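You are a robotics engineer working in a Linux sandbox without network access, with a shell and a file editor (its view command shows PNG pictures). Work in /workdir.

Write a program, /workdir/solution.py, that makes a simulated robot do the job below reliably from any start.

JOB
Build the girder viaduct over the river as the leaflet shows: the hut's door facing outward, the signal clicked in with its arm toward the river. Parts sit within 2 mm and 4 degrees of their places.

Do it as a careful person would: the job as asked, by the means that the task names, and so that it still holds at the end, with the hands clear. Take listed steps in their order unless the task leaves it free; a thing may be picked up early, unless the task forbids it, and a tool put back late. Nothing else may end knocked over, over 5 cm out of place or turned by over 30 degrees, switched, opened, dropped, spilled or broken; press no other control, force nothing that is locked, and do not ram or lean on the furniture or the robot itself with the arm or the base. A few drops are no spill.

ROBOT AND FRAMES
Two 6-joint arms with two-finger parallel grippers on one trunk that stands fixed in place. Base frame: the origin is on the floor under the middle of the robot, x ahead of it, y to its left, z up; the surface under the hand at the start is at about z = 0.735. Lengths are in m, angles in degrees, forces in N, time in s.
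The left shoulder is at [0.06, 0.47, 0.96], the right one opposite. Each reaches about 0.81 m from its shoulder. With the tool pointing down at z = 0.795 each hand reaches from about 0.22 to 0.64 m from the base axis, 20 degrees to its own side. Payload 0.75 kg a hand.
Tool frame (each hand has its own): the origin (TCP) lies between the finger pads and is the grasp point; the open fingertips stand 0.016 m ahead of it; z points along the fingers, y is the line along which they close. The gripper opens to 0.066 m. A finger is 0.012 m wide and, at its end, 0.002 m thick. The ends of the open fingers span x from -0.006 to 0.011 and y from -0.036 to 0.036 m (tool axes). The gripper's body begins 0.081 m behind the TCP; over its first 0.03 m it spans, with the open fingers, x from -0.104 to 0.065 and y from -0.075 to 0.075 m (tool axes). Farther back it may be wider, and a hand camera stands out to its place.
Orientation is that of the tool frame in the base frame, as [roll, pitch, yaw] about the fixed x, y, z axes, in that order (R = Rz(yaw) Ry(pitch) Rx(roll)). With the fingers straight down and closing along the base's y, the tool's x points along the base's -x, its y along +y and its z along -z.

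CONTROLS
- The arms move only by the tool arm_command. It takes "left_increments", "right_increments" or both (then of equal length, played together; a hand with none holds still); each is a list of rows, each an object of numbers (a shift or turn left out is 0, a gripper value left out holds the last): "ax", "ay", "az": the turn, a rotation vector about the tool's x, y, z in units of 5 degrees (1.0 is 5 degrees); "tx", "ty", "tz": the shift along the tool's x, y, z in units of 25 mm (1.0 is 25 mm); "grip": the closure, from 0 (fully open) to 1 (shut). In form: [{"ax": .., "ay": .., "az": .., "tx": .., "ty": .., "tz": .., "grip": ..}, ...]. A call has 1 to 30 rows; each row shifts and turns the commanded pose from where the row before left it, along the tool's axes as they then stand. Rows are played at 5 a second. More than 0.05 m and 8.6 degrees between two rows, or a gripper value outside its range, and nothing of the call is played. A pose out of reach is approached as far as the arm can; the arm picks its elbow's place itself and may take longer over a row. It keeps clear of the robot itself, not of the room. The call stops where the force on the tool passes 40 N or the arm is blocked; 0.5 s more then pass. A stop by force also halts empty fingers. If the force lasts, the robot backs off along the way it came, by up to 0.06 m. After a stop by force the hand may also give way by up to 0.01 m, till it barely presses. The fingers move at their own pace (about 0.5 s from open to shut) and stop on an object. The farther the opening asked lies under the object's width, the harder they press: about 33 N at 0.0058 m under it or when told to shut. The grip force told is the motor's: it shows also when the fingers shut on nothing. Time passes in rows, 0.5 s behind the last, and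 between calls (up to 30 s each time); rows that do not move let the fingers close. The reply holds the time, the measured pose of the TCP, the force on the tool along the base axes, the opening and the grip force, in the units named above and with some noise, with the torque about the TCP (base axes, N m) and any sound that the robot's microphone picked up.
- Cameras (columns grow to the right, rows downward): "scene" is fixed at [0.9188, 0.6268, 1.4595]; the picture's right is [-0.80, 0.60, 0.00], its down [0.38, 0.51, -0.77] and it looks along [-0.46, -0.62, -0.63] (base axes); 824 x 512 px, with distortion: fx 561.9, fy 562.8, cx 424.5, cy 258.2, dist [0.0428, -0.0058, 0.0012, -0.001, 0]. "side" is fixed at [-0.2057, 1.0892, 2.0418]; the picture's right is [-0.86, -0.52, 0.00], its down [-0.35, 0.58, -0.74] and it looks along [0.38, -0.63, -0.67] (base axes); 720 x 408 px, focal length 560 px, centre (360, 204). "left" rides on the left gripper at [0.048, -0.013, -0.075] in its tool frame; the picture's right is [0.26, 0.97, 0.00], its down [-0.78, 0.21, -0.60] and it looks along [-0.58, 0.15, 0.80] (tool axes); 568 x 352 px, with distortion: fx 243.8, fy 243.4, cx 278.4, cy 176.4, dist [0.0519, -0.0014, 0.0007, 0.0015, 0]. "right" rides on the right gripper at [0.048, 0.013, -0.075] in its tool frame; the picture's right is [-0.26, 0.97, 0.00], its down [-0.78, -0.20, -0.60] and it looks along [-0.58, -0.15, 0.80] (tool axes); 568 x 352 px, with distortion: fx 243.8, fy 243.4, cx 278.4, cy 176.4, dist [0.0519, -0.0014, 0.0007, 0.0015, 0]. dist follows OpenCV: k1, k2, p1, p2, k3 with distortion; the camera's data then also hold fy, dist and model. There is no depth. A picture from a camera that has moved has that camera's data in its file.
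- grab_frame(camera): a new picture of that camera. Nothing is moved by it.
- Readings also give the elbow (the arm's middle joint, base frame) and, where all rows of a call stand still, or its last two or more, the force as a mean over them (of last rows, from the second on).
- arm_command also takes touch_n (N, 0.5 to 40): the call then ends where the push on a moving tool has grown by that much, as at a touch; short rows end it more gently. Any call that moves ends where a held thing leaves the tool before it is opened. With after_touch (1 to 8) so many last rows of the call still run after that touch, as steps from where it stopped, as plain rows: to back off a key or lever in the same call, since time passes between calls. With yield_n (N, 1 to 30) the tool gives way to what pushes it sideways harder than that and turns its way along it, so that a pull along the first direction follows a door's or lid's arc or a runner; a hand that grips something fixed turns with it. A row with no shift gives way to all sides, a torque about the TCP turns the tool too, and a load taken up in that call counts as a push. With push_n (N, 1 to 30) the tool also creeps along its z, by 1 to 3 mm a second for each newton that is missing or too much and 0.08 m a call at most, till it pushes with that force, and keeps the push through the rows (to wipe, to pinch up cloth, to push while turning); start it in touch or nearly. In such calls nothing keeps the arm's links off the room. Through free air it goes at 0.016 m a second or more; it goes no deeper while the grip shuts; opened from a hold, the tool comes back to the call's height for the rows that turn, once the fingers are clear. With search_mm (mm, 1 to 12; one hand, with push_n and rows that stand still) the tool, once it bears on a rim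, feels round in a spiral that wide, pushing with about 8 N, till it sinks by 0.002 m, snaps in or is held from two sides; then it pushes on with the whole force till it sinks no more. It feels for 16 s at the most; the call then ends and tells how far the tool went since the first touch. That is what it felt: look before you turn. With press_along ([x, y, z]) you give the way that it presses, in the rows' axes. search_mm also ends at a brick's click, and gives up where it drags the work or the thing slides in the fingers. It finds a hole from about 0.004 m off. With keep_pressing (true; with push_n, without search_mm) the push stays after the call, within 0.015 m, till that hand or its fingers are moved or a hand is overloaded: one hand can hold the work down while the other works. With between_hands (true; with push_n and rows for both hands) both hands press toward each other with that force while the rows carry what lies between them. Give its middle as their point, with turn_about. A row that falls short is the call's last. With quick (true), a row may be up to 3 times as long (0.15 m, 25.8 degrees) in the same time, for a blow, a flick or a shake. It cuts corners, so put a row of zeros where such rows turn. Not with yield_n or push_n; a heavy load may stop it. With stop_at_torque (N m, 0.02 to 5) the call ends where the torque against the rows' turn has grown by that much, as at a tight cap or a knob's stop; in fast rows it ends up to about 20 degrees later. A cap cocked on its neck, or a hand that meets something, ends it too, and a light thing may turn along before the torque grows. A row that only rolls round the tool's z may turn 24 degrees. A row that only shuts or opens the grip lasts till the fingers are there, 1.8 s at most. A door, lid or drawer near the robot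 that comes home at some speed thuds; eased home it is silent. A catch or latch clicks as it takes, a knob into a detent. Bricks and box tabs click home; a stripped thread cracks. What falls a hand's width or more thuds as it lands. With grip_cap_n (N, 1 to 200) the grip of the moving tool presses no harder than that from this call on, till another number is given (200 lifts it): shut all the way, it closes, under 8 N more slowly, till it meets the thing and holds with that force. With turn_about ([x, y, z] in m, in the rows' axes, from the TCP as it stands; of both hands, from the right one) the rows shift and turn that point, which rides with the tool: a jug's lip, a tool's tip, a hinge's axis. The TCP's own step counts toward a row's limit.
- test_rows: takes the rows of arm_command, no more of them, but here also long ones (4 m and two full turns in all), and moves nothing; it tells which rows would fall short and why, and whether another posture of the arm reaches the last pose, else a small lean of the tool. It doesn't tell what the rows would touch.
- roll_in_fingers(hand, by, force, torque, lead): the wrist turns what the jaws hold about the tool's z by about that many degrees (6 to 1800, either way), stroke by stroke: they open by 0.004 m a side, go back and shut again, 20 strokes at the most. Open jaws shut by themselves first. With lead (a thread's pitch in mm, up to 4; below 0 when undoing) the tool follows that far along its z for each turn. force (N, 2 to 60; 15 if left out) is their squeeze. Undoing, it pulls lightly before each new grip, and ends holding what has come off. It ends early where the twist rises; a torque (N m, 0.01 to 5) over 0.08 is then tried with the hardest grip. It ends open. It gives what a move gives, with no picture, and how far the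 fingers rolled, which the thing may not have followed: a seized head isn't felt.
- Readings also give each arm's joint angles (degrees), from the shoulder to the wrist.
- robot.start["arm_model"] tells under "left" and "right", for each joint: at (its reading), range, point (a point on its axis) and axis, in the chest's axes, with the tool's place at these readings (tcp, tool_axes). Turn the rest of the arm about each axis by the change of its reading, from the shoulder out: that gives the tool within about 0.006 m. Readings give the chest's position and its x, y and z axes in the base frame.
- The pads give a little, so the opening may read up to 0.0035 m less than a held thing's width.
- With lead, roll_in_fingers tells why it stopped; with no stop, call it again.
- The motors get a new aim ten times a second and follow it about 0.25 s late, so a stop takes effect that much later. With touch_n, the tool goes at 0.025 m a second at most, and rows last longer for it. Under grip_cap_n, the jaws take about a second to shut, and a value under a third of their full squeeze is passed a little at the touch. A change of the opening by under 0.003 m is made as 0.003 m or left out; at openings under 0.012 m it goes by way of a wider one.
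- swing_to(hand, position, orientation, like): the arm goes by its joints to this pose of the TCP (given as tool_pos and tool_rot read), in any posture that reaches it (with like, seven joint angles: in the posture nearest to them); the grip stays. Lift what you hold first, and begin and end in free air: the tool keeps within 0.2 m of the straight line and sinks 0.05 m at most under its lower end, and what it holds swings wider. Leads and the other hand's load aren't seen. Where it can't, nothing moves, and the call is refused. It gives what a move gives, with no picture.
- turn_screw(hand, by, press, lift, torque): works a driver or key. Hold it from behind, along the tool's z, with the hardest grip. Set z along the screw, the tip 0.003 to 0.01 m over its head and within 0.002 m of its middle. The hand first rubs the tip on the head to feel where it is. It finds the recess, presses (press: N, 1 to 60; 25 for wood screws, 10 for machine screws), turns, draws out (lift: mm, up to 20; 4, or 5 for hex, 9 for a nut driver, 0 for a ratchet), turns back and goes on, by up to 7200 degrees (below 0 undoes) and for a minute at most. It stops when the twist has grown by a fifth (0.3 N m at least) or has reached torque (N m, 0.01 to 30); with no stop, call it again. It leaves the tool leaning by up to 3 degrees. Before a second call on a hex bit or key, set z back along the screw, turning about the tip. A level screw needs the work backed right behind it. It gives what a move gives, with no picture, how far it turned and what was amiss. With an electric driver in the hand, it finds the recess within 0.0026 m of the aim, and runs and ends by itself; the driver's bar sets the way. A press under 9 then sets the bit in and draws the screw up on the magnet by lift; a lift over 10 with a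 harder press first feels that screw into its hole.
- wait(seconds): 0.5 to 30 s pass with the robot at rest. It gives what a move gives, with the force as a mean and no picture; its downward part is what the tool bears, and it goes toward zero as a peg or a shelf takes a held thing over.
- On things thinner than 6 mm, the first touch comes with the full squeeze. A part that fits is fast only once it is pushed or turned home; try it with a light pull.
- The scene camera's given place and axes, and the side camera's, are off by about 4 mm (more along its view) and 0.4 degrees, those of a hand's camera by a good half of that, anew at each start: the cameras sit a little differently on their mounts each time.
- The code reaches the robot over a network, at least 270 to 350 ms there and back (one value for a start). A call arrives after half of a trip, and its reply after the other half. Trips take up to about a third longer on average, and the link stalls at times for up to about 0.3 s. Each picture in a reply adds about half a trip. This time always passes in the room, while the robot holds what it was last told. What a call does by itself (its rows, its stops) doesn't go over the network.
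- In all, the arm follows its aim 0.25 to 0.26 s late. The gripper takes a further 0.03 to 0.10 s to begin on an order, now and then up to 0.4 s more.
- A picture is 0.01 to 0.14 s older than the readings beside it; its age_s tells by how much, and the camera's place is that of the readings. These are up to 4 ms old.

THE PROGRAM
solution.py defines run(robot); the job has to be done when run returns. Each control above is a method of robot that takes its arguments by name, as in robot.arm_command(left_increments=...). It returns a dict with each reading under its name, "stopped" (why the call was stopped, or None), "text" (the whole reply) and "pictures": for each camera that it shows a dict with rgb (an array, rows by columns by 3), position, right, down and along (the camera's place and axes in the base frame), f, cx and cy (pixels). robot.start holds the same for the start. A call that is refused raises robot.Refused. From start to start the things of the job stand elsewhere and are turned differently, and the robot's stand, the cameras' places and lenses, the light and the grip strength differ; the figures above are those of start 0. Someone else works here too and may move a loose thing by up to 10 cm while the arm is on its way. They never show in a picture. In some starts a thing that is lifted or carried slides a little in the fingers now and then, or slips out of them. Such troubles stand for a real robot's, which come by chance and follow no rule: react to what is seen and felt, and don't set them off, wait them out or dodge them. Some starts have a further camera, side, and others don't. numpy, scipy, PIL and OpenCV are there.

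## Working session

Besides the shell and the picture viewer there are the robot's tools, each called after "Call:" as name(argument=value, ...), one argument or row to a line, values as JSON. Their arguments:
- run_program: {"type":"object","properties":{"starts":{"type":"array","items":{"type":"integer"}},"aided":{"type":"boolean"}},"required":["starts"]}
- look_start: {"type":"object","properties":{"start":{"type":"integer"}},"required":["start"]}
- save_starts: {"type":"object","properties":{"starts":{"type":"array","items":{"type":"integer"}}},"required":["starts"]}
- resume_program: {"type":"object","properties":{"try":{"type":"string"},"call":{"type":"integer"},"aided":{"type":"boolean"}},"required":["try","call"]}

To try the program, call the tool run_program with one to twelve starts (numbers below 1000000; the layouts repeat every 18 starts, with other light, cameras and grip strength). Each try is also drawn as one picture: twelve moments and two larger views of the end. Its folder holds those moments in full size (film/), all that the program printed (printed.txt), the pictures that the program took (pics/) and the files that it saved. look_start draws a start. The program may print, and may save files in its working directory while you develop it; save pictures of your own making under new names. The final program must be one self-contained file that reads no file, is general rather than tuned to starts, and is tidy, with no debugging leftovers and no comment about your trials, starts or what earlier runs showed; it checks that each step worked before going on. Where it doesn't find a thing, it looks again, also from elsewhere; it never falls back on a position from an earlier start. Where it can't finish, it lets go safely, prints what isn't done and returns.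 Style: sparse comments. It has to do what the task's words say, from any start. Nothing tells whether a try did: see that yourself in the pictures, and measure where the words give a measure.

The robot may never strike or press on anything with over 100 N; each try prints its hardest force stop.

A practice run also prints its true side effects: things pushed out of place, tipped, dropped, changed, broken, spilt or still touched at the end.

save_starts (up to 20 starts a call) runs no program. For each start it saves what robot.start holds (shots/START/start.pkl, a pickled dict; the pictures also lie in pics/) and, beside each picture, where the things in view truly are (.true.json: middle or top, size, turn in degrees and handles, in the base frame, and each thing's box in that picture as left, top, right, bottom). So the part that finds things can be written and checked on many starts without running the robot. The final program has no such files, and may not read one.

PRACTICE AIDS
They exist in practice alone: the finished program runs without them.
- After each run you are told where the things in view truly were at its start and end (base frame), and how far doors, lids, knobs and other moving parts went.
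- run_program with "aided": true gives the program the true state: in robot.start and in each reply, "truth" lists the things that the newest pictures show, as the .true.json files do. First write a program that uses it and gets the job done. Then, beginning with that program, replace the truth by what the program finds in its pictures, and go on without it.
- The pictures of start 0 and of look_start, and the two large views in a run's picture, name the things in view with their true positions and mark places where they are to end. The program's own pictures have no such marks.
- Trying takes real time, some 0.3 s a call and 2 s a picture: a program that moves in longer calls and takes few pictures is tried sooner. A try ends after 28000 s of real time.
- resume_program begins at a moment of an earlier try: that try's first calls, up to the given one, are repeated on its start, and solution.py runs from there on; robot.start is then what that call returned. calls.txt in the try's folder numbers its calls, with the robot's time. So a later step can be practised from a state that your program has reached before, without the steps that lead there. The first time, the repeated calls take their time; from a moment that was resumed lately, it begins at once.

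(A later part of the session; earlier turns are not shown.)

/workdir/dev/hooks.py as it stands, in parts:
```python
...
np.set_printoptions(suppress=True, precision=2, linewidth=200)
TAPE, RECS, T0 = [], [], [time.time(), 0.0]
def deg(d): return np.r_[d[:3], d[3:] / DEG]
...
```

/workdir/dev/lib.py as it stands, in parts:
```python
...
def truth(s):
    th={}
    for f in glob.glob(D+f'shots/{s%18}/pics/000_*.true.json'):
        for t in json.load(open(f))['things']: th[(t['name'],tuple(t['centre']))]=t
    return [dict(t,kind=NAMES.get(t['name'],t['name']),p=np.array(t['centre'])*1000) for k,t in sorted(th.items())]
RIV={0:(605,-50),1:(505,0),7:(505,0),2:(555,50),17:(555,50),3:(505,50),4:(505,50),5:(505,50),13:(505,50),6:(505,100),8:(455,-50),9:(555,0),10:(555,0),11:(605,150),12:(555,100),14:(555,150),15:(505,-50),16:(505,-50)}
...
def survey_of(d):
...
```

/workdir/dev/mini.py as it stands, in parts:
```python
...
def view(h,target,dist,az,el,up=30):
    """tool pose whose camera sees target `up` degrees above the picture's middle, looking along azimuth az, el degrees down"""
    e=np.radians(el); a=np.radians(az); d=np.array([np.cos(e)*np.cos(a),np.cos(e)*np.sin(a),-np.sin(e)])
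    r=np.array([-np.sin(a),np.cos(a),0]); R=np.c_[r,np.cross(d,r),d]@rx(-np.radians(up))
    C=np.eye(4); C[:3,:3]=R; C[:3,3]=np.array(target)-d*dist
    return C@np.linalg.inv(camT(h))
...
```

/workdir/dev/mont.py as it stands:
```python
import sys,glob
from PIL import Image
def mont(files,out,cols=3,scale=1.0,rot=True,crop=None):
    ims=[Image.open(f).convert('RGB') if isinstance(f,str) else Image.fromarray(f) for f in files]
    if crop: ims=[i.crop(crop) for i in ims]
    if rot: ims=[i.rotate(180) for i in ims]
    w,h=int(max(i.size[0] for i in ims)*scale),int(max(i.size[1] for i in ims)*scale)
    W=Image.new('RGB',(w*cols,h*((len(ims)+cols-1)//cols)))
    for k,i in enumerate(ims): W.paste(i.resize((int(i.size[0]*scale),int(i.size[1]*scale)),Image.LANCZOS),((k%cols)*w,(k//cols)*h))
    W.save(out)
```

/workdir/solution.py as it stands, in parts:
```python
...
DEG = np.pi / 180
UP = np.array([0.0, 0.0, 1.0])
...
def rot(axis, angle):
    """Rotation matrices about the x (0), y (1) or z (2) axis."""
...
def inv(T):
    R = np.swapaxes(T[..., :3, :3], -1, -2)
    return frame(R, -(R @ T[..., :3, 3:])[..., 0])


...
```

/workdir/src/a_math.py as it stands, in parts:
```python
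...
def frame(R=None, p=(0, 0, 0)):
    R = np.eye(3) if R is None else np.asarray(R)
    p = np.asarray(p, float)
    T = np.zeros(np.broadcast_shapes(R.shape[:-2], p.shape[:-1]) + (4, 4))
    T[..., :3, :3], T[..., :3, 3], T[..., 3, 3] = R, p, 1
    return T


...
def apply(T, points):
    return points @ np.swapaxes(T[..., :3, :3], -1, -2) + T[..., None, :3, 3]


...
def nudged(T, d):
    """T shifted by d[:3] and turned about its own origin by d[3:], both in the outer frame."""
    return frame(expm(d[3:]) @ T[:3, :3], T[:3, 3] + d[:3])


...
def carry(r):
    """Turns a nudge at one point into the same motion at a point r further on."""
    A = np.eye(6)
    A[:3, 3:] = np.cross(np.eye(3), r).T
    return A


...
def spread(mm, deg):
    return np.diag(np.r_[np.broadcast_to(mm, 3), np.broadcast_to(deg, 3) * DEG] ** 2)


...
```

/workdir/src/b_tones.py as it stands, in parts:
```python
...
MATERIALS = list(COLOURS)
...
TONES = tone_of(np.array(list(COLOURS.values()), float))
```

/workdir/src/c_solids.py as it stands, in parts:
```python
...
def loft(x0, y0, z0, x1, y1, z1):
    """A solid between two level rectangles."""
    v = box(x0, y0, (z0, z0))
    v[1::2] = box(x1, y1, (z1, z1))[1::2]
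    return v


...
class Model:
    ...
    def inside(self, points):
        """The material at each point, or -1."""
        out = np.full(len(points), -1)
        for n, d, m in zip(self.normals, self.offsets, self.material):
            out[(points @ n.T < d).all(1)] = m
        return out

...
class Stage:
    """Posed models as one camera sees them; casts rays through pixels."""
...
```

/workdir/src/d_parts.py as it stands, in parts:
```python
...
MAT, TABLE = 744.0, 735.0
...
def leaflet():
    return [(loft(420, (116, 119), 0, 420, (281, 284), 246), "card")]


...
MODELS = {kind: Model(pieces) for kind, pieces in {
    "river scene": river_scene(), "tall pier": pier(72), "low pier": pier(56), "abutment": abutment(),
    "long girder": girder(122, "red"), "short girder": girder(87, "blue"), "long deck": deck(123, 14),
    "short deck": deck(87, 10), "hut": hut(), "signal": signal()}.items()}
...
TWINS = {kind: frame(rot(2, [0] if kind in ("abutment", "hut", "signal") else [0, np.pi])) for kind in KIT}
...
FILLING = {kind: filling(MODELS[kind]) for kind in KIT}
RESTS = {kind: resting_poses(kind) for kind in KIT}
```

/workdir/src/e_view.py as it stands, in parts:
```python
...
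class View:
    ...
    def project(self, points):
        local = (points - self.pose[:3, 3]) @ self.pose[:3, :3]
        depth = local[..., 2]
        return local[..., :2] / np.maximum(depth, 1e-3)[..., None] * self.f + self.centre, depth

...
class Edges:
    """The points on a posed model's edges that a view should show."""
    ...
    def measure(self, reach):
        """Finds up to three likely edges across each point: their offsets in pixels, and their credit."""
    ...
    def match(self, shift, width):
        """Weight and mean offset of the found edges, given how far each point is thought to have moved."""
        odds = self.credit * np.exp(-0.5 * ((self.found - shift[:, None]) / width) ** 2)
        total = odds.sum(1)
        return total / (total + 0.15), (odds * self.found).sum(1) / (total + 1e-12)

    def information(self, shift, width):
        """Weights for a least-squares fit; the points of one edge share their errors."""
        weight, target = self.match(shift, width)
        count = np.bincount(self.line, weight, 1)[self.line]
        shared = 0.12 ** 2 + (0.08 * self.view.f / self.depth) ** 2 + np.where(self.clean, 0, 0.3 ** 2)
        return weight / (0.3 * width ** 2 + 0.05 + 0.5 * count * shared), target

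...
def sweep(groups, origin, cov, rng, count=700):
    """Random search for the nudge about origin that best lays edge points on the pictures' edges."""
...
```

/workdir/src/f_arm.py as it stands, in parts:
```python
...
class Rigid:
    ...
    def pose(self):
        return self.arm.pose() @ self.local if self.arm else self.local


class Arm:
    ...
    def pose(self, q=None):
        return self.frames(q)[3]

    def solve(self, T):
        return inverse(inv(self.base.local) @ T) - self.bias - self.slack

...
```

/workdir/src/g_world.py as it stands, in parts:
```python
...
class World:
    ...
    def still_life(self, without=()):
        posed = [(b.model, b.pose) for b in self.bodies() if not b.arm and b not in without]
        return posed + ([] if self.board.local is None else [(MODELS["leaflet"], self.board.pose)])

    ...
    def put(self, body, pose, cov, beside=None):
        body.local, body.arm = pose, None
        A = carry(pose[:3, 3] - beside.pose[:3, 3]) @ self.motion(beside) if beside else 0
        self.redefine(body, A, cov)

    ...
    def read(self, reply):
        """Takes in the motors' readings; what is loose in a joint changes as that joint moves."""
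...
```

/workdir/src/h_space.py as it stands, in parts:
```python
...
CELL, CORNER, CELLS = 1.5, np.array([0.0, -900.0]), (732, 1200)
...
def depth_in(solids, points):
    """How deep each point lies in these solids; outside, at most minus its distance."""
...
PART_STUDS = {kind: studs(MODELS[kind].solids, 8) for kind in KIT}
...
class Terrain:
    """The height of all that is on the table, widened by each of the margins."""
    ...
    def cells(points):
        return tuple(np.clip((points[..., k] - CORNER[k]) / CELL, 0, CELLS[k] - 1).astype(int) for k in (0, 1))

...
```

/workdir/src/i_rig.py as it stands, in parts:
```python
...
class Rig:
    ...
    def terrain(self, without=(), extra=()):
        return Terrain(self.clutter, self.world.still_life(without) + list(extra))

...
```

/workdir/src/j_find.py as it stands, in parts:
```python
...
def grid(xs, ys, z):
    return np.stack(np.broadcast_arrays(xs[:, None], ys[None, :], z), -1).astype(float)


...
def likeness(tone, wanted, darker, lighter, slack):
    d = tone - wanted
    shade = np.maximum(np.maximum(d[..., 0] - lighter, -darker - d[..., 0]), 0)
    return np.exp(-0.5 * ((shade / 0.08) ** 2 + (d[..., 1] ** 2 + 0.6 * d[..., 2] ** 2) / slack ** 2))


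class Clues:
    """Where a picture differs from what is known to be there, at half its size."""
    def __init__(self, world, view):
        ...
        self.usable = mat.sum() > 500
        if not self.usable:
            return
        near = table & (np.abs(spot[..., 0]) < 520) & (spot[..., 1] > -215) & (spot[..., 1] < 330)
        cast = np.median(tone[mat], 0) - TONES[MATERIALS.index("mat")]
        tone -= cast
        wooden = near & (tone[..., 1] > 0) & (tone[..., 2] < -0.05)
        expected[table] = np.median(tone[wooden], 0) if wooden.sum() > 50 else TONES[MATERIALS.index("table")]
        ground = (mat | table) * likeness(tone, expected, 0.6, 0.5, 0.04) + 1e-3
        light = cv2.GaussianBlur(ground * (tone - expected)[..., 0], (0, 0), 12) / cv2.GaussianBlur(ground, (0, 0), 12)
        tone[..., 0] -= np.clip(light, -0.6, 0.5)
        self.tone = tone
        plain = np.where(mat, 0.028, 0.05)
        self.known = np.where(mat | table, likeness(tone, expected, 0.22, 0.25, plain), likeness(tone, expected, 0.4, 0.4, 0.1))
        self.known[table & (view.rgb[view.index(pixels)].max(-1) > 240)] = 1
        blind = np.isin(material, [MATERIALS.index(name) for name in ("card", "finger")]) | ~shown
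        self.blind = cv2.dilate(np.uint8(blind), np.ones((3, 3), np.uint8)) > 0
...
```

View /tmp/a.png

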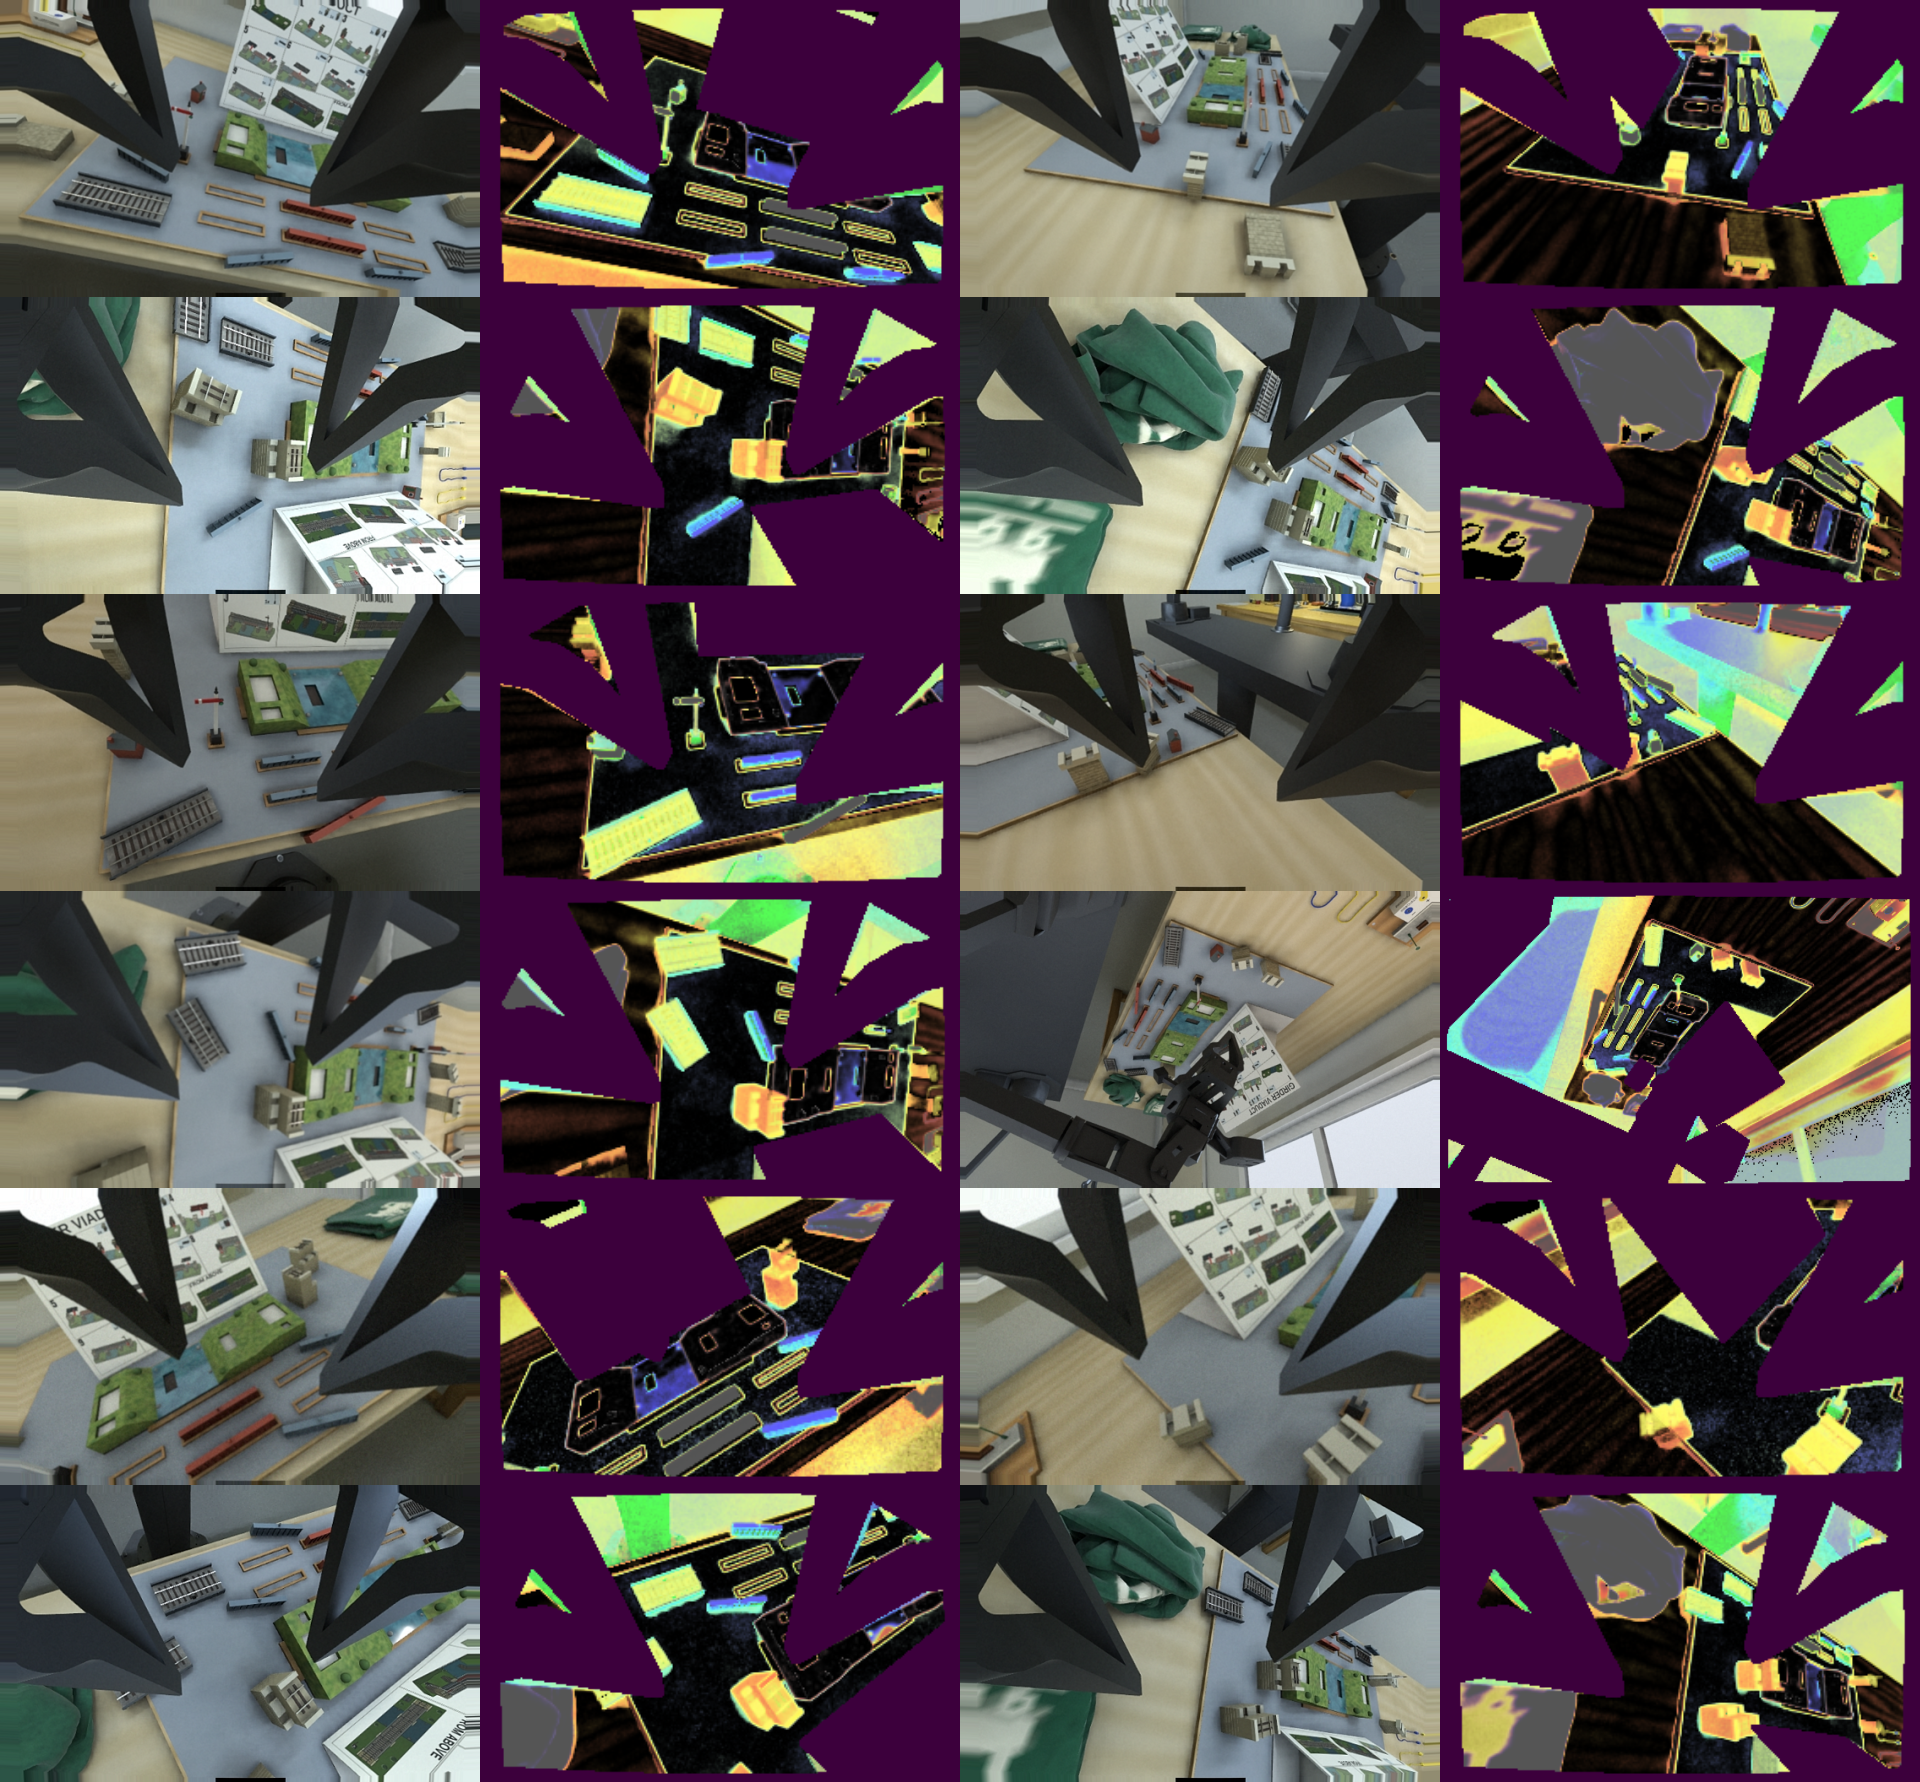

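```bash
cd /workdir; python - <<'E'
p='/workdir/src/d_parts.py'; s=open(p).read()
s=s.replace('''420, (281, 284), 246), "card")]''','''420, (281, 284), 246), "card"),
            (loft(330, (119, 290), 0, 330, (281, 290), 240), "card")]''')
open(p,'w').write(s)
p='/workdir/src/j_find.py'; s=open(p).read()
s=s[:s.index("        ground = (mat | table) *")]
s+='''        rough = np.sqrt(cv2.blur(cv2.Laplacian(tone[..., 0], cv2.CV_32F) ** 2, (3, 3)))
        smooth = np.exp(-(np.maximum(rough / np.median(rough[mat | wooden]) - 1.8, 0) / 1.5) ** 2)
        ground = (mat | table) * likeness(tone, expected, 0.6, 0.5, 0.04) * smooth + 1e-3
        light = cv2.GaussianBlur(ground * (tone - expected)[..., 0], (0, 0), 14) / cv2.GaussianBlur(ground, (0, 0), 14)
        tone[..., 0] -= np.clip(light, -0.6, 0.5)
        self.known = np.select([mat, table], [likeness(tone, expected, 0.22, 0.25, 0.028),
                                              likeness(tone, expected, 0.15, 0.2, 0.05) * (0.5 + 0.5 * smooth)],
                               likeness(tone, expected, 0.4, 0.4, 0.1))
        self.known[table & (view.rgb[view.index(pixels)].min(-1) > 200)] = 1
        blind = np.isin(material, [MATERIALS.index(name) for name in ("card", "finger")]) | ~shown
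        self.blind = cv2.dilate(np.uint8(blind), np.ones((3, 3), np.uint8)) > 0
        self.depth = cv2.erode(np.float32(depth.reshape(shape)), np.ones((3, 3), np.uint8))
        self.tone, self.maps = tone, {}

    def evidence(self, kind):
        """From -1 to 1: whether each pixel shows a part of this kind rather than what is known."""
        if kind not in self.maps:
            like = np.sqrt(np.max([likeness(self.tone, TONES[m], 0.95, 0.3, 0.045 + 0.2 * np.linalg.norm(TONES[m, 1:]))
                                   for m in np.unique(MODELS[kind].skin_material)], 0))
            self.maps[kind] = np.float32((1 - self.known) * (1.2 * like - 0.2) + self.known * (0.5 * like - 0.9))
        return self.maps[kind]

    def locate(self, points):
        """The place of each point in the maps, and the weight of the look at it: zero where it is hidden."""
        pixel, depth = self.view.project(points)
        at = tuple(k // 2 for k in self.view.index(pixel))
        clear = (depth > 20) & (depth < self.depth[at] + 8) & ~self.blind[at]
        return at, clear * np.minimum(self.view.f / np.maximum(depth, 1), 1) ** 2


class Volume:
    """What several pictures tell about the space over a part of the table."""
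    VOXEL = 3.0

    def __init__(self, clues, low, high):
        self.low = np.array(low, float)
        xs, ys, zs = (np.arange(a, b, self.VOXEL) for a, b in zip(low, high))
        self.shape = np.array([len(xs), len(ys), len(zs)])
        points = np.stack(np.meshgrid(xs, ys, zs, indexing="ij"), -1).reshape(-1, 3)
        self.filled, self.seen, known = np.ones(len(points), np.float32), *np.zeros((2, len(points)), np.float32)
        for c in clues:
            at, weight = c.locate(points)
            self.filled *= 1 - 0.85 * c.known[at] * (weight > 0)
            self.seen += weight
            known += weight * c.known[at]
        self.odd = np.nonzero(known < 0.8 * self.seen)[0]
        self.looks = [(c, *c.locate(points[self.odd])) for c in clues]

    def evidence(self, kind):
        total = -0.7 * self.seen
        total[self.odd] = sum(weight * c.evidence(kind)[at] for c, at, weight in self.looks)
        return total / (self.seen + 0.05)

    def index(self, points):
        k = np.clip((points - self.low) / self.VOXEL + 0.5, 0, self.shape - 1).astype(np.int32)
        return (k[..., 0] * self.shape[1] + k[..., 1]) * self.shape[2] + k[..., 2]

    def hunches(self, kind, spots, count):
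        """For each way of lying, the poses over these spots at which such a part best fills what is unexplained."""
        model, evidence, crowd = MODELS[kind], self.evidence(kind), self.filled * (self.seen > 0)
        halo = model.skin + 7 * model.skin_normal
        halo = halo[depth_in(model.solids, halo) < -5]
        found = []
        for n, (rest, tipping) in enumerate(RESTS[kind]):
            inner, outer = apply(rest, model.skin[:70] - 1.5 * model.skin_normal[:70]), apply(rest, halo)
            outer = outer[outer[:, 2] > 2][:50]
            core = np.sort(inner[:, 2])[5:50:8, None] * UP
            first = evidence[self.index(spots[:, None] + core)].mean(1)
            likely = spots[np.argsort(-first)[:min(1200, (first > 0.05).sum())]]
            if not len(likely) or tipping < 6 * DEG and n != 1:
                continue
            step = min(15, 500 / model.radius)
            turns = rot(2, np.arange(0, 360 / (len(TWINS[kind]) if abs(rest[2, 2]) > 0.9 else 1), step) * DEG)
            score = np.array([evidence[self.index(likely[:, None] + inner @ R.T)].mean(1)
                              - 0.6 * crowd[self.index(likely[:, None] + outer @ R.T)].mean(1) for R in turns])
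            best = score.max(0)
            for _ in range(count + 2):
                k = best.argmax()
                if best[k] < -0.2:
                    break
                yaws = [score[:, k].argmax()]
                for other in np.argsort(-score[:, k]):
                    if score[other, k] > best[k] - 0.12 and all(abs(other - y) % (len(turns) - 1) * step > 40 for y in yaws):
                        yaws.append(other)
                found += [(score[y, k] - 0.03 * (n > 0), frame(turns[y], likely[k]) @ rest) for y in yaws[:4]]
                best[np.linalg.norm(likely - likely[k], axis=1) < 22] = -9
        return sorted(found, key=lambda f: -f[0])


def settled(kind, T, terrain):
    """This pose, lowered and tilted till the part lies on what is under it."""
    points, centre = apply(T, PART_STUDS[kind]), apply(T, FILLING[kind]).mean(0)
    points = points[points[:, 2] < points[:, 2].min() + 12]
    arm = points - centre
    lifts = np.c_[np.ones(len(arm)), arm[:, 1], -arm[:, 0]]
    best = linprog((1, 0, 0), -lifts, points[:, 2] - terrain.bare[terrain.cells(points)], bounds=[(-60, 60)] + 2 * [(-0.4, 0.4)])
    if best.x is None:
        return T
    return nudged(T, carry(T[:3, 3] - centre) @ np.r_[0, 0, best.x, 0])


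def sharpen(kind, T, clues, cov, rng):
    """Fits a part's edges in the pictures that show it best; gives the pose, its merit and how well it is borne out."""
    model = MODELS[kind]
    skin = model.skin[:150] - model.skin_normal[:150]
    sights = sorted(clues, key=lambda c: -c.locate(apply(T, skin))[1].sum())[:4]

    def edges():
        return [Edges(Stage(c.view, c.scenery + [(model, T)]), model, T) for c in sights]

    groups = edges()
    if sum(map(len, groups)) < 20:
        return T, -1e9, 0, 0
    total = sweep(groups, T[:3, 3], cov, rng, 200)[0][0]
    T = nudged(T, total)
    for reach, widths in ((4, (1.8, 1.3)), (2.5, (1, 0.8))):
        groups, d = [e.measure(reach) for e in edges() if len(e)], np.zeros(6)
        for width in widths:
            fits = [(e.jacobian, *e.information(e.jacobian @ d, width)) for e in groups]
            H = np.linalg.inv(cov) + sum(J.T @ (J * weight[:, None]) for J, weight, _ in fits)
            d = np.linalg.solve(H, sum(J.T @ (weight * target) for J, weight, target in fits) - np.linalg.solve(cov, total))
        T, total = nudged(T, d), total + d
    mass = sum(e.contrast.sum() for e in groups)
    support = sum(e.match(e.jacobian @ d, 0.8)[0] @ e.contrast for e in groups) / (mass + 3)
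    looks = [(c.evidence(kind)[at], weight) for c in clues for at, weight in [c.locate(apply(T, skin))]]
    colour = sum(value @ weight for value, weight in looks) / (sum(weight.sum() for _, weight in looks) + 1)
    return T, (support - 0.45 + 0.35 * (colour - 0.3)) * np.sqrt(mass), support, colour


def overlap(kind, T, other, U):
    return max((MODELS[a].inside(apply(inv(A) @ B, FILLING[b][:200])) >= 0).mean()
               for a, A, b, B in ((kind, T, other, U), (other, U, kind, T)))


def find_parts(world, views, terrain, low, high):
    """Looks for the parts whose places are not known between these corners, and puts those that it finds."""
    clues = [c for c in (Clues(world, view) for view in views) if c.usable]
    if not clues:
        return None
    volume = Volume(clues, (*low, TABLE + 1.5), (*high, MAT + 100))
    spots = grid(np.arange(low[0], high[0], 4), np.arange(low[1], high[1], 4), 0).reshape(-1, 3)
    spots = spots[apply(inv(world.board.pose), spots)[:, 1] > -235]
    spots[:, 2] = cv2.erode(terrain.bare, np.ones((5, 5), np.uint8))[terrain.cells(spots)]
    spots = spots[spots[:, 2] < MAT + 110]
    lost = [b for b in world.parts if b.local is None]
    fits = []
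    for kind in dict.fromkeys(b.kind for b in lost):
        count = sum(b.kind == kind for b in lost)
        hunches = volume.hunches(kind, spots, count)
        bar = hunches[:count][-1][0] - 0.3 if hunches else 0
        for score, T in [h for h in hunches if h[0] > bar][:10 + 4 * count]:
            ground = terrain.bare[terrain.cells(apply(T, PART_STUDS[kind]))]
            level = np.ptp(ground) < 1 or np.quantile(ground, 0.4) == MAT
            cov = spread((3, 3, 0.5), (0.5, 0.5, 6)) if level else spread(4, 6)
            fits.append((kind, *sharpen(kind, T if level else settled(kind, T, terrain), clues, cov, world.rng), score))
    taken = []
    for kind, T, merit, support, colour, score in sorted(fits, key=lambda f: -f[2]):
        body = next((b for b in lost if b.kind == kind and b.local is None), None)
        free = all(overlap(kind, T, b.kind, b.pose) < 0.15 for b in world.parts if b.local is not None)
        FITS.append((kind, T, merit, support, colour, score, bool(body and free)))  #dev
        if body and free and support > 0.5 and colour > 0.1:
            world.put(body, T, spread(0.8, 1.2), world.river)
    return volume
'''
open(p,'w').write(s)
E
sed -i 's/^TAPE, RECS, T0 = /FITS = []\nTAPE, RECS, T0 = /' dev/hooks.py; echo "FITS=[]" >> dev/lib.py
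cat > dev/det.py <<'E'
exec(open('/workdir/dev/lib.py').read())
def errs(kind,T,w,s):
    best=None
    for t in truth(s):
        if t['kind']!=kind: continue
        m=MODELS[kind]; c=apply(inv(w.river.pose),apply(T,m.middle[None]))[0]; p=apply(inv(frame(rot(2,-np.pi/2),(*RIV[s%18],744))),t['p'][None])[0]
        d=np.linalg.norm(c-p); tilt=np.arccos(np.clip(T[2,2],-1,1))/DEG
        yaw=(np.arctan2(T[1,0],T[0,0])/DEG-t['yaw']+(180 if kind=='abutment' else 0)+90*(3-len(TWINS[kind])))%(360/len(TWINS[kind]))-90*(3-len(TWINS[kind]))
        if best is None or d<best[0]: best=(d,tilt-t['tilt'],yaw if t['tilt']<30 else 0,t['tilt'])
    return best
if __name__=='__main__':
  for d in sys.argv[1:]:
    s=int(d.split('start')[-1].strip('/')); w,V=survey_of(d); t=time.time(); FITS.clear()
    ter=Terrain(np.full(CELLS,TABLE,np.float32),w.still_life()); c=apply(w.river.pose,np.array([[-510,-240,0],[510,200,0]]))
    find_parts(w,V,ter,c.min(0)[:2],c.max(0)[:2])
    print(d,round(time.time()-t,1),len(FITS),'missing',[b.kind for b in w.parts if b.local is None])
    for i,(k,T,m,su,co,sc,ok) in enumerate(FITS):
        if not ok: continue
        e=errs(k,T,w,s)
        riv=[f for f in FITS[i+1:] if (lambda x:x is None or x[0]>5 or abs(x[1])>8 or abs(x[2])>8)(errs(f[0],f[1],w,s)) and (f[0]==k or overlap(k,T,f[0],f[1])>.15)]
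        r=riv[0] if riv else ('',0,-9,0,0,0)
        bad=e is None or e[0]>2.5 or abs(e[1])>3 or abs(e[2])>3
        if bad or r[2]>.75*m or su<.6 or co<.3 or os.environ.get('V'): print('  ','BAD' if bad else '   ',k,'merit %.1f sup %.2f col %.2f B %.2f'%(m,su,co,sc),np.round(e or 0,1),'| rival',r[0],'%.1f %.2f %.2f %.2f'%r[2:6],np.round(riv and errs(r[0],r[1],w,s) or 0))
E
V=1 python dev/det.py runs/010_start0; python dev/det.py runs/010_start{1,3,6,7,11}
```

```text
runs/010_start0 18.4 119 missing ['tall pier']
       long deck merit 22.1 sup 0.80 col 0.91 B 0.79 [ 0.4  0.2 -0.2  0. ] | rival short deck 18.5 0.78 0.92 0.75 [588.   0.  -0.   0.]
       short deck merit 19.7 sup 0.81 col 0.93 B 0.79 [0.3 0.3 0.2 0. ] | rival short deck 18.5 0.78 0.92 0.75 [588.   0.  -0.   0.]
       short deck merit 16.0 sup 0.81 col 0.90 B 0.69 [ 0.4  0.3 -0.3  0. ] | rival long deck 15.8 0.69 0.79 0.66 [596.   0.  -1.   0.]
       abutment merit 14.1 sup 0.81 col 0.95 B 0.85 [ 0.2  0.2 -0.   0. ] | rival abutment 10.9 0.75 0.81 0.76 [  12.    0. -180.    0.]
       abutment merit 11.4 sup 0.78 col 0.88 B 0.74 [0.5 0.2 0.1 0. ] | rival abutment 10.9 0.75 0.81 0.76 [  12.    0. -180.    0.]
       low pier merit 9.2 sup 0.76 col 0.84 B 0.79 [ 0.5  0.4 -0.1  0. ] | rival tall pier 8.8 0.74 0.85 0.62 [126. -85.   0.  87.]
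       short girder merit 7.4 sup 0.79 col 0.80 B 0.65 [0.7 0.7 0.2 0. ] | rival short girder 4.4 0.65 0.61 0.45 [14.  1.  0.  0.]
       short girder merit 7.3 sup 0.82 col 0.80 B 0.71 [0.8 1.1 0.4 0. ] | rival short girder 4.4 0.65 0.61 0.45 [14.  1.  0.  0.]
       short girder merit 7.2 sup 0.80 col 0.79 B 0.71 [ 0.3  0.2 -0.5  0. ] | rival short girder 4.4 0.65 0.61 0.45 [14.  1.  0.  0.]
       short girder merit 6.2 sup 0.78 col 0.81 B 0.56 [0.6 0.4 0.2 0. ] | rival short girder 4.4 0.65 0.61 0.45 [14.  1.  0.  0.]
       hut merit 6.2 sup 0.76 col 0.70 B 0.52 [1.2 0.2 0.3 0. ] | rival hut 4.7 0.63 0.74 0.61 [  1.   0. 179.   0.]
       long girder merit 6.0 sup 0.76 col 0.70 B 0.50 [ 0.3  1.8 -0.   0. ] | rival long girder 4.1 0.67 0.61 0.32 [ 7.  2. -1.  0.]
       long girder merit 5.2 sup 0.75 col 0.64 B 0.47 [0.7 0.7 0.  0. ] | rival long girder 4.1 0.67 0.61 0.32 [ 7.  2. -1.  0.]
   BAD signal merit 4.2 sup 0.65 col 0.53 B 0.46 [2.8 0.9 2.2 0. ] | rival signal 3.3 0.51 0.64 0.44 [107.  93.  87.   0.]
runs/010_start1 18.5 126 missing ['low pier']
       long deck merit 21.3 sup 0.83 col 0.93 B 0.78 [0.4 0.1 0.2 0. ] | rival short deck 18.2 0.81 0.94 0.70 [520.   0. -11.   0.]
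       abutment merit 10.5 sup 0.78 col 0.78 B 0.64 [ 0.9  0.4  0.  15. ] | rival abutment 9.3 0.72 0.81 0.73 [  12.    0. -180.    0.]
       hut merit 5.7 sup 0.75 col 0.68 B 0.57 [1.1 0.4 0.  0. ] | rival hut 4.5 0.67 0.69 0.56 [  1.   0. 180.   0.]
   BAD signal merit 4.4 sup 0.65 col 0.55 B 0.53 [ 2.9  0.8 12.4  0. ] | rival signal 3.4 0.56 0.58 0.43 [87. 89. -4.  0.]
runs/010_start3 18.3 124 missing ['long girder', 'hut']
       short deck merit 18.2 sup 0.82 col 0.91 B 0.74 [ 0.2  0.1 -0.2  0. ] | rival short deck 17.7 0.79 0.92 0.51 [676.   7. -46.   0.]
   BAD short deck merit 17.7 sup 0.79 col 0.92 B 0.51 [675.7   7.1 -45.6   0. ] | rival long deck 15.4 0.68 0.89 0.60 [7. 3. 1. 7.]
   BAD long deck merit 13.6 sup 0.72 col 0.69 B 0.53 [793.5  -6.8  32.8   7. ] | rival long deck 12.7 0.70 0.61 0.53 [679.  -7.  46.   7.]
       abutment merit 11.7 sup 0.80 col 0.86 B 0.65 [ 0.3  0.2 -0.1  0. ] | rival abutment 9.6 0.68 0.82 0.63 [  12.    0. -179.    0.]
       tall pier merit 10.0 sup 0.76 col 0.88 B 0.62 [0.3 0.6 0.6 0. ] | rival low pier 9.6 0.75 0.88 0.59 [241.   0. -43.   0.]
       short girder merit 6.3 sup 0.79 col 0.69 B 0.45 [ 0.5  0.7 -0.2  0. ] | rival short girder 4.8 0.65 0.68 0.41 [15.  1.  1.  0.]
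   BAD signal merit 3.7 sup 0.60 col 0.50 B 0.49 [ 15.9   1.  179.    0. ] | rival signal 3.4 0.60 0.48 0.45 [13.  3. 91.  0.]
   BAD hut merit 1.0 sup 0.33 col 0.93 B 0.50 [374.8  19.8  -9.4   0. ] | rival hut -0.6 0.20 0.87 0.48 [ 450.    0. -136.    0.]
   BAD hut merit -0.6 sup 0.20 col 0.87 B 0.48 [ 450.2    0.2 -135.7    0. ] | rival hut -0.8 0.23 0.78 0.47 [444.  89.  79.   0.]
   BAD hut merit -0.8 sup 0.23 col 0.78 B 0.47 [443.9  88.7  78.9   0. ] | rival signal -2.4 0.32 0.21 0.47 [325.  92. -89.   0.]
runs/010_start6 17.4 113 missing ['low pier', 'abutment']
       long deck merit 20.1 sup 0.79 col 0.91 B 0.75 [0.6 0.2 0.3 0. ] | rival short deck 17.3 0.78 0.91 0.56 [650.   1.  45.   0.]
       short deck merit 18.8 sup 0.80 col 0.93 B 0.78 [ 0.5  0.3 -0.   0. ] | rival short deck 17.3 0.78 0.91 0.56 [650.   1.  45.   0.]
       short deck merit 18.4 sup 0.81 col 0.94 B 0.72 [ 0.5  0.3 -0.1  0. ] | rival short deck 17.3 0.78 0.91 0.56 [650.   1.  45.   0.]
       short girder merit 5.4 sup 0.78 col 0.65 B 0.60 [ 0.4  0.2 -0.1  0. ] | rival short girder 4.4 0.68 0.64 0.51 [15.  1. -0.  0.]
       hut merit 4.4 sup 0.63 col 0.72 B 0.66 [ 0.6  0.5 -0.2  0. ] | rival hut 4.1 0.60 0.73 0.65 [  1.   0. 180.   0.]
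   BAD signal merit 3.1 sup 0.62 col 0.77 B 0.47 [268.1  92.4 179.5   0. ] | rival signal 2.6 0.63 0.58 0.44 [272.  85. -15.   0.]
   BAD short girder merit 2.1 sup 0.54 col 0.57 B 0.59 [8.9 8.2 0.1 0. ] | rival short girder 0.8 0.47 0.42 0.36 [11. 90. -1.  0.]
   BAD low pier merit 1.8 sup 0.45 col 0.63 B 0.53 [16.5  0.7  0.  86. ] | rival low pier 0.9 0.40 0.59 0.52 [798.  71.   0.  86.]
   BAD low pier merit 0.9 sup 0.40 col 0.59 B 0.52 [797.7  70.7   0.   86. ] | rival  -9.0 0.00 0.00 0.00 0
runs/010_start7 17.1 119 missing ['abutment']
       long deck merit 21.7 sup 0.81 col 0.89 B 0.72 [0.5 0.6 0.3 0. ] | rival short deck 17.9 0.78 0.91 0.66 [671.   0.  -5.   0.]
       short deck merit 19.1 sup 0.79 col 0.93 B 0.72 [ 0.6  0.6 -0.2  0. ] | rival short deck 17.9 0.78 0.91 0.66 [671.   0.  -5.   0.]
       short deck merit 18.0 sup 0.79 col 0.93 B 0.74 [0.2 0.1 0.1 0. ] | rival short deck 17.9 0.78 0.91 0.66 [671.   0.  -5.   0.]
       tall pier merit 9.0 sup 0.75 col 0.83 B 0.65 [ 0.3  0.3 -0.1  0. ] | rival tall pier 6.8 0.70 0.81 0.59 [93.  5. 41.  0.]
       low pier merit 8.3 sup 0.75 col 0.84 B 0.71 [0.3 0.8 0.2 0. ] | rival tall pier 6.8 0.70 0.81 0.59 [93.  5. 41.  0.]
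       short girder merit 4.7 sup 0.72 col 0.67 B 0.66 [ 0.5  1.9 -0.2  0. ] | rival short girder 4.2 0.67 0.56 0.37 [19.  1.  0.  0.]
   BAD signal merit 4.5 sup 0.69 col 0.53 B 0.41 [11.8  0.5 89.   0. ] | rival signal 4.0 0.58 0.61 0.41 [127.  90. 131.   0.]
   BAD short girder merit 4.4 sup 0.72 col 0.55 B 0.52 [ 0.6  6.1 -0.1  0. ] | rival short girder 4.2 0.67 0.56 0.37 [19.  1.  0.  0.]
runs/010_start11 16.4 112 missing ['hut']
       long deck merit 20.8 sup 0.79 col 0.89 B 0.76 [ 0.4  0.3 -0.1  0. ] | rival short deck 17.4 0.77 0.91 0.70 [539.   0.   0.   0.]
       short deck merit 18.1 sup 0.82 col 0.92 B 0.69 [ 0.5  0.8 -0.3  0. ] | rival short deck 17.4 0.77 0.91 0.70 [539.   0.   0.   0.]
       short deck merit 17.6 sup 0.79 col 0.92 B 0.81 [ 0.8  0.4 -0.   0. ] | rival short deck 17.4 0.77 0.91 0.70 [539.   0.   0.   0.]
       low pier merit 9.1 sup 0.75 col 0.86 B 0.72 [ 1.   1.1 -0.2  0. ] | rival tall pier 7.9 0.72 0.85 0.55 [158.   2. -17.   0.]
   BAD abutment merit 5.7 sup 0.55 col 0.80 B 0.60 [ 7.9  0.2 92.   0. ] | rival abutment 5.3 0.55 0.87 0.64 [  7.   0. 163.   0.]
       short girder merit 4.3 sup 0.73 col 0.67 B 0.65 [ 0.6  2.  -0.1  0. ] | rival short girder 3.8 0.66 0.63 0.42 [20.  0. -0.  0.]
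   BAD signal merit 2.2 sup 0.53 col 0.52 B 0.46 [  14.1    0.3 -119.1    0. ] | rival signal 1.4 0.54 0.70 0.45 [ 269.   92. -179.    0.]
   BAD hut merit 0.2 sup 0.28 col 0.88 B 0.56 [334.2 -73.    0.   88. ] | rival  -9.0 0.00 0.00 0.00 0
```

```bash
cd /workdir; wc -l src/*.py | tail -1; cat > /tmp/m.py <<'E'
exec(open('/workdir/dev/lib.py').read())
ims=[]
for s,kind in ((0,'tall pier'),(1,'low pier'),(6,'low pier'),(7,'abutment'),(11,'hut')):
    w,V=survey_of(D+f'runs/010_start{s}')
    t=[t for t in truth(s) if t['kind']==kind and t['tilt']>30][0]
    p=apply(w.river.pose@inv(frame(rot(2,-np.pi/2),(*RIV[s],744))),t['p'][None])
    C=[c for c in (Clues(w,v) for v in V) if c.usable]; C.sort(key=lambda c:-c.locate(p)[1][0])
    print(s,len(C),np.array([c.locate(p)[1][0] for c in C[:6]]))
    for c in C[:4]:
        x,y=c.view.project(p)[0][0].astype(int); P=lambda a:np.pad(a,((60,60),(60,60),(0,0)))[y:y+120,x:x+120]
        e=np.stack([c.evidence(kind)]*3,-1); im=((e+.9)/1.9*255).clip(0,255); im[c.blind]=(60,0,60)
        ims+=[cv2.resize(P(c.view.rgb.clip(0,255).astype(np.uint8)),(220,220)),cv2.resize(P(cv2.resize(im.astype(np.uint8),None,fx=2,fy=2)),(220,220))]
mont(ims,'/tmp/a.png',cols=8)
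E
python /tmp/m.py
```

```text
 1475 total
0 15 [0.83 0.69 0.51 0.46 0.16 0.13]
1 15 [0.61 0.6  0.57 0.29 0.17 0.13]
6 15 [0.89 0.41 0.24 0.14 0.13 0.11]
7 15 [1.   0.82 0.53 0.48 0.22 0.15]
11 15 [0.87 0.68 0.59 0.58 0.51 0.13]
```

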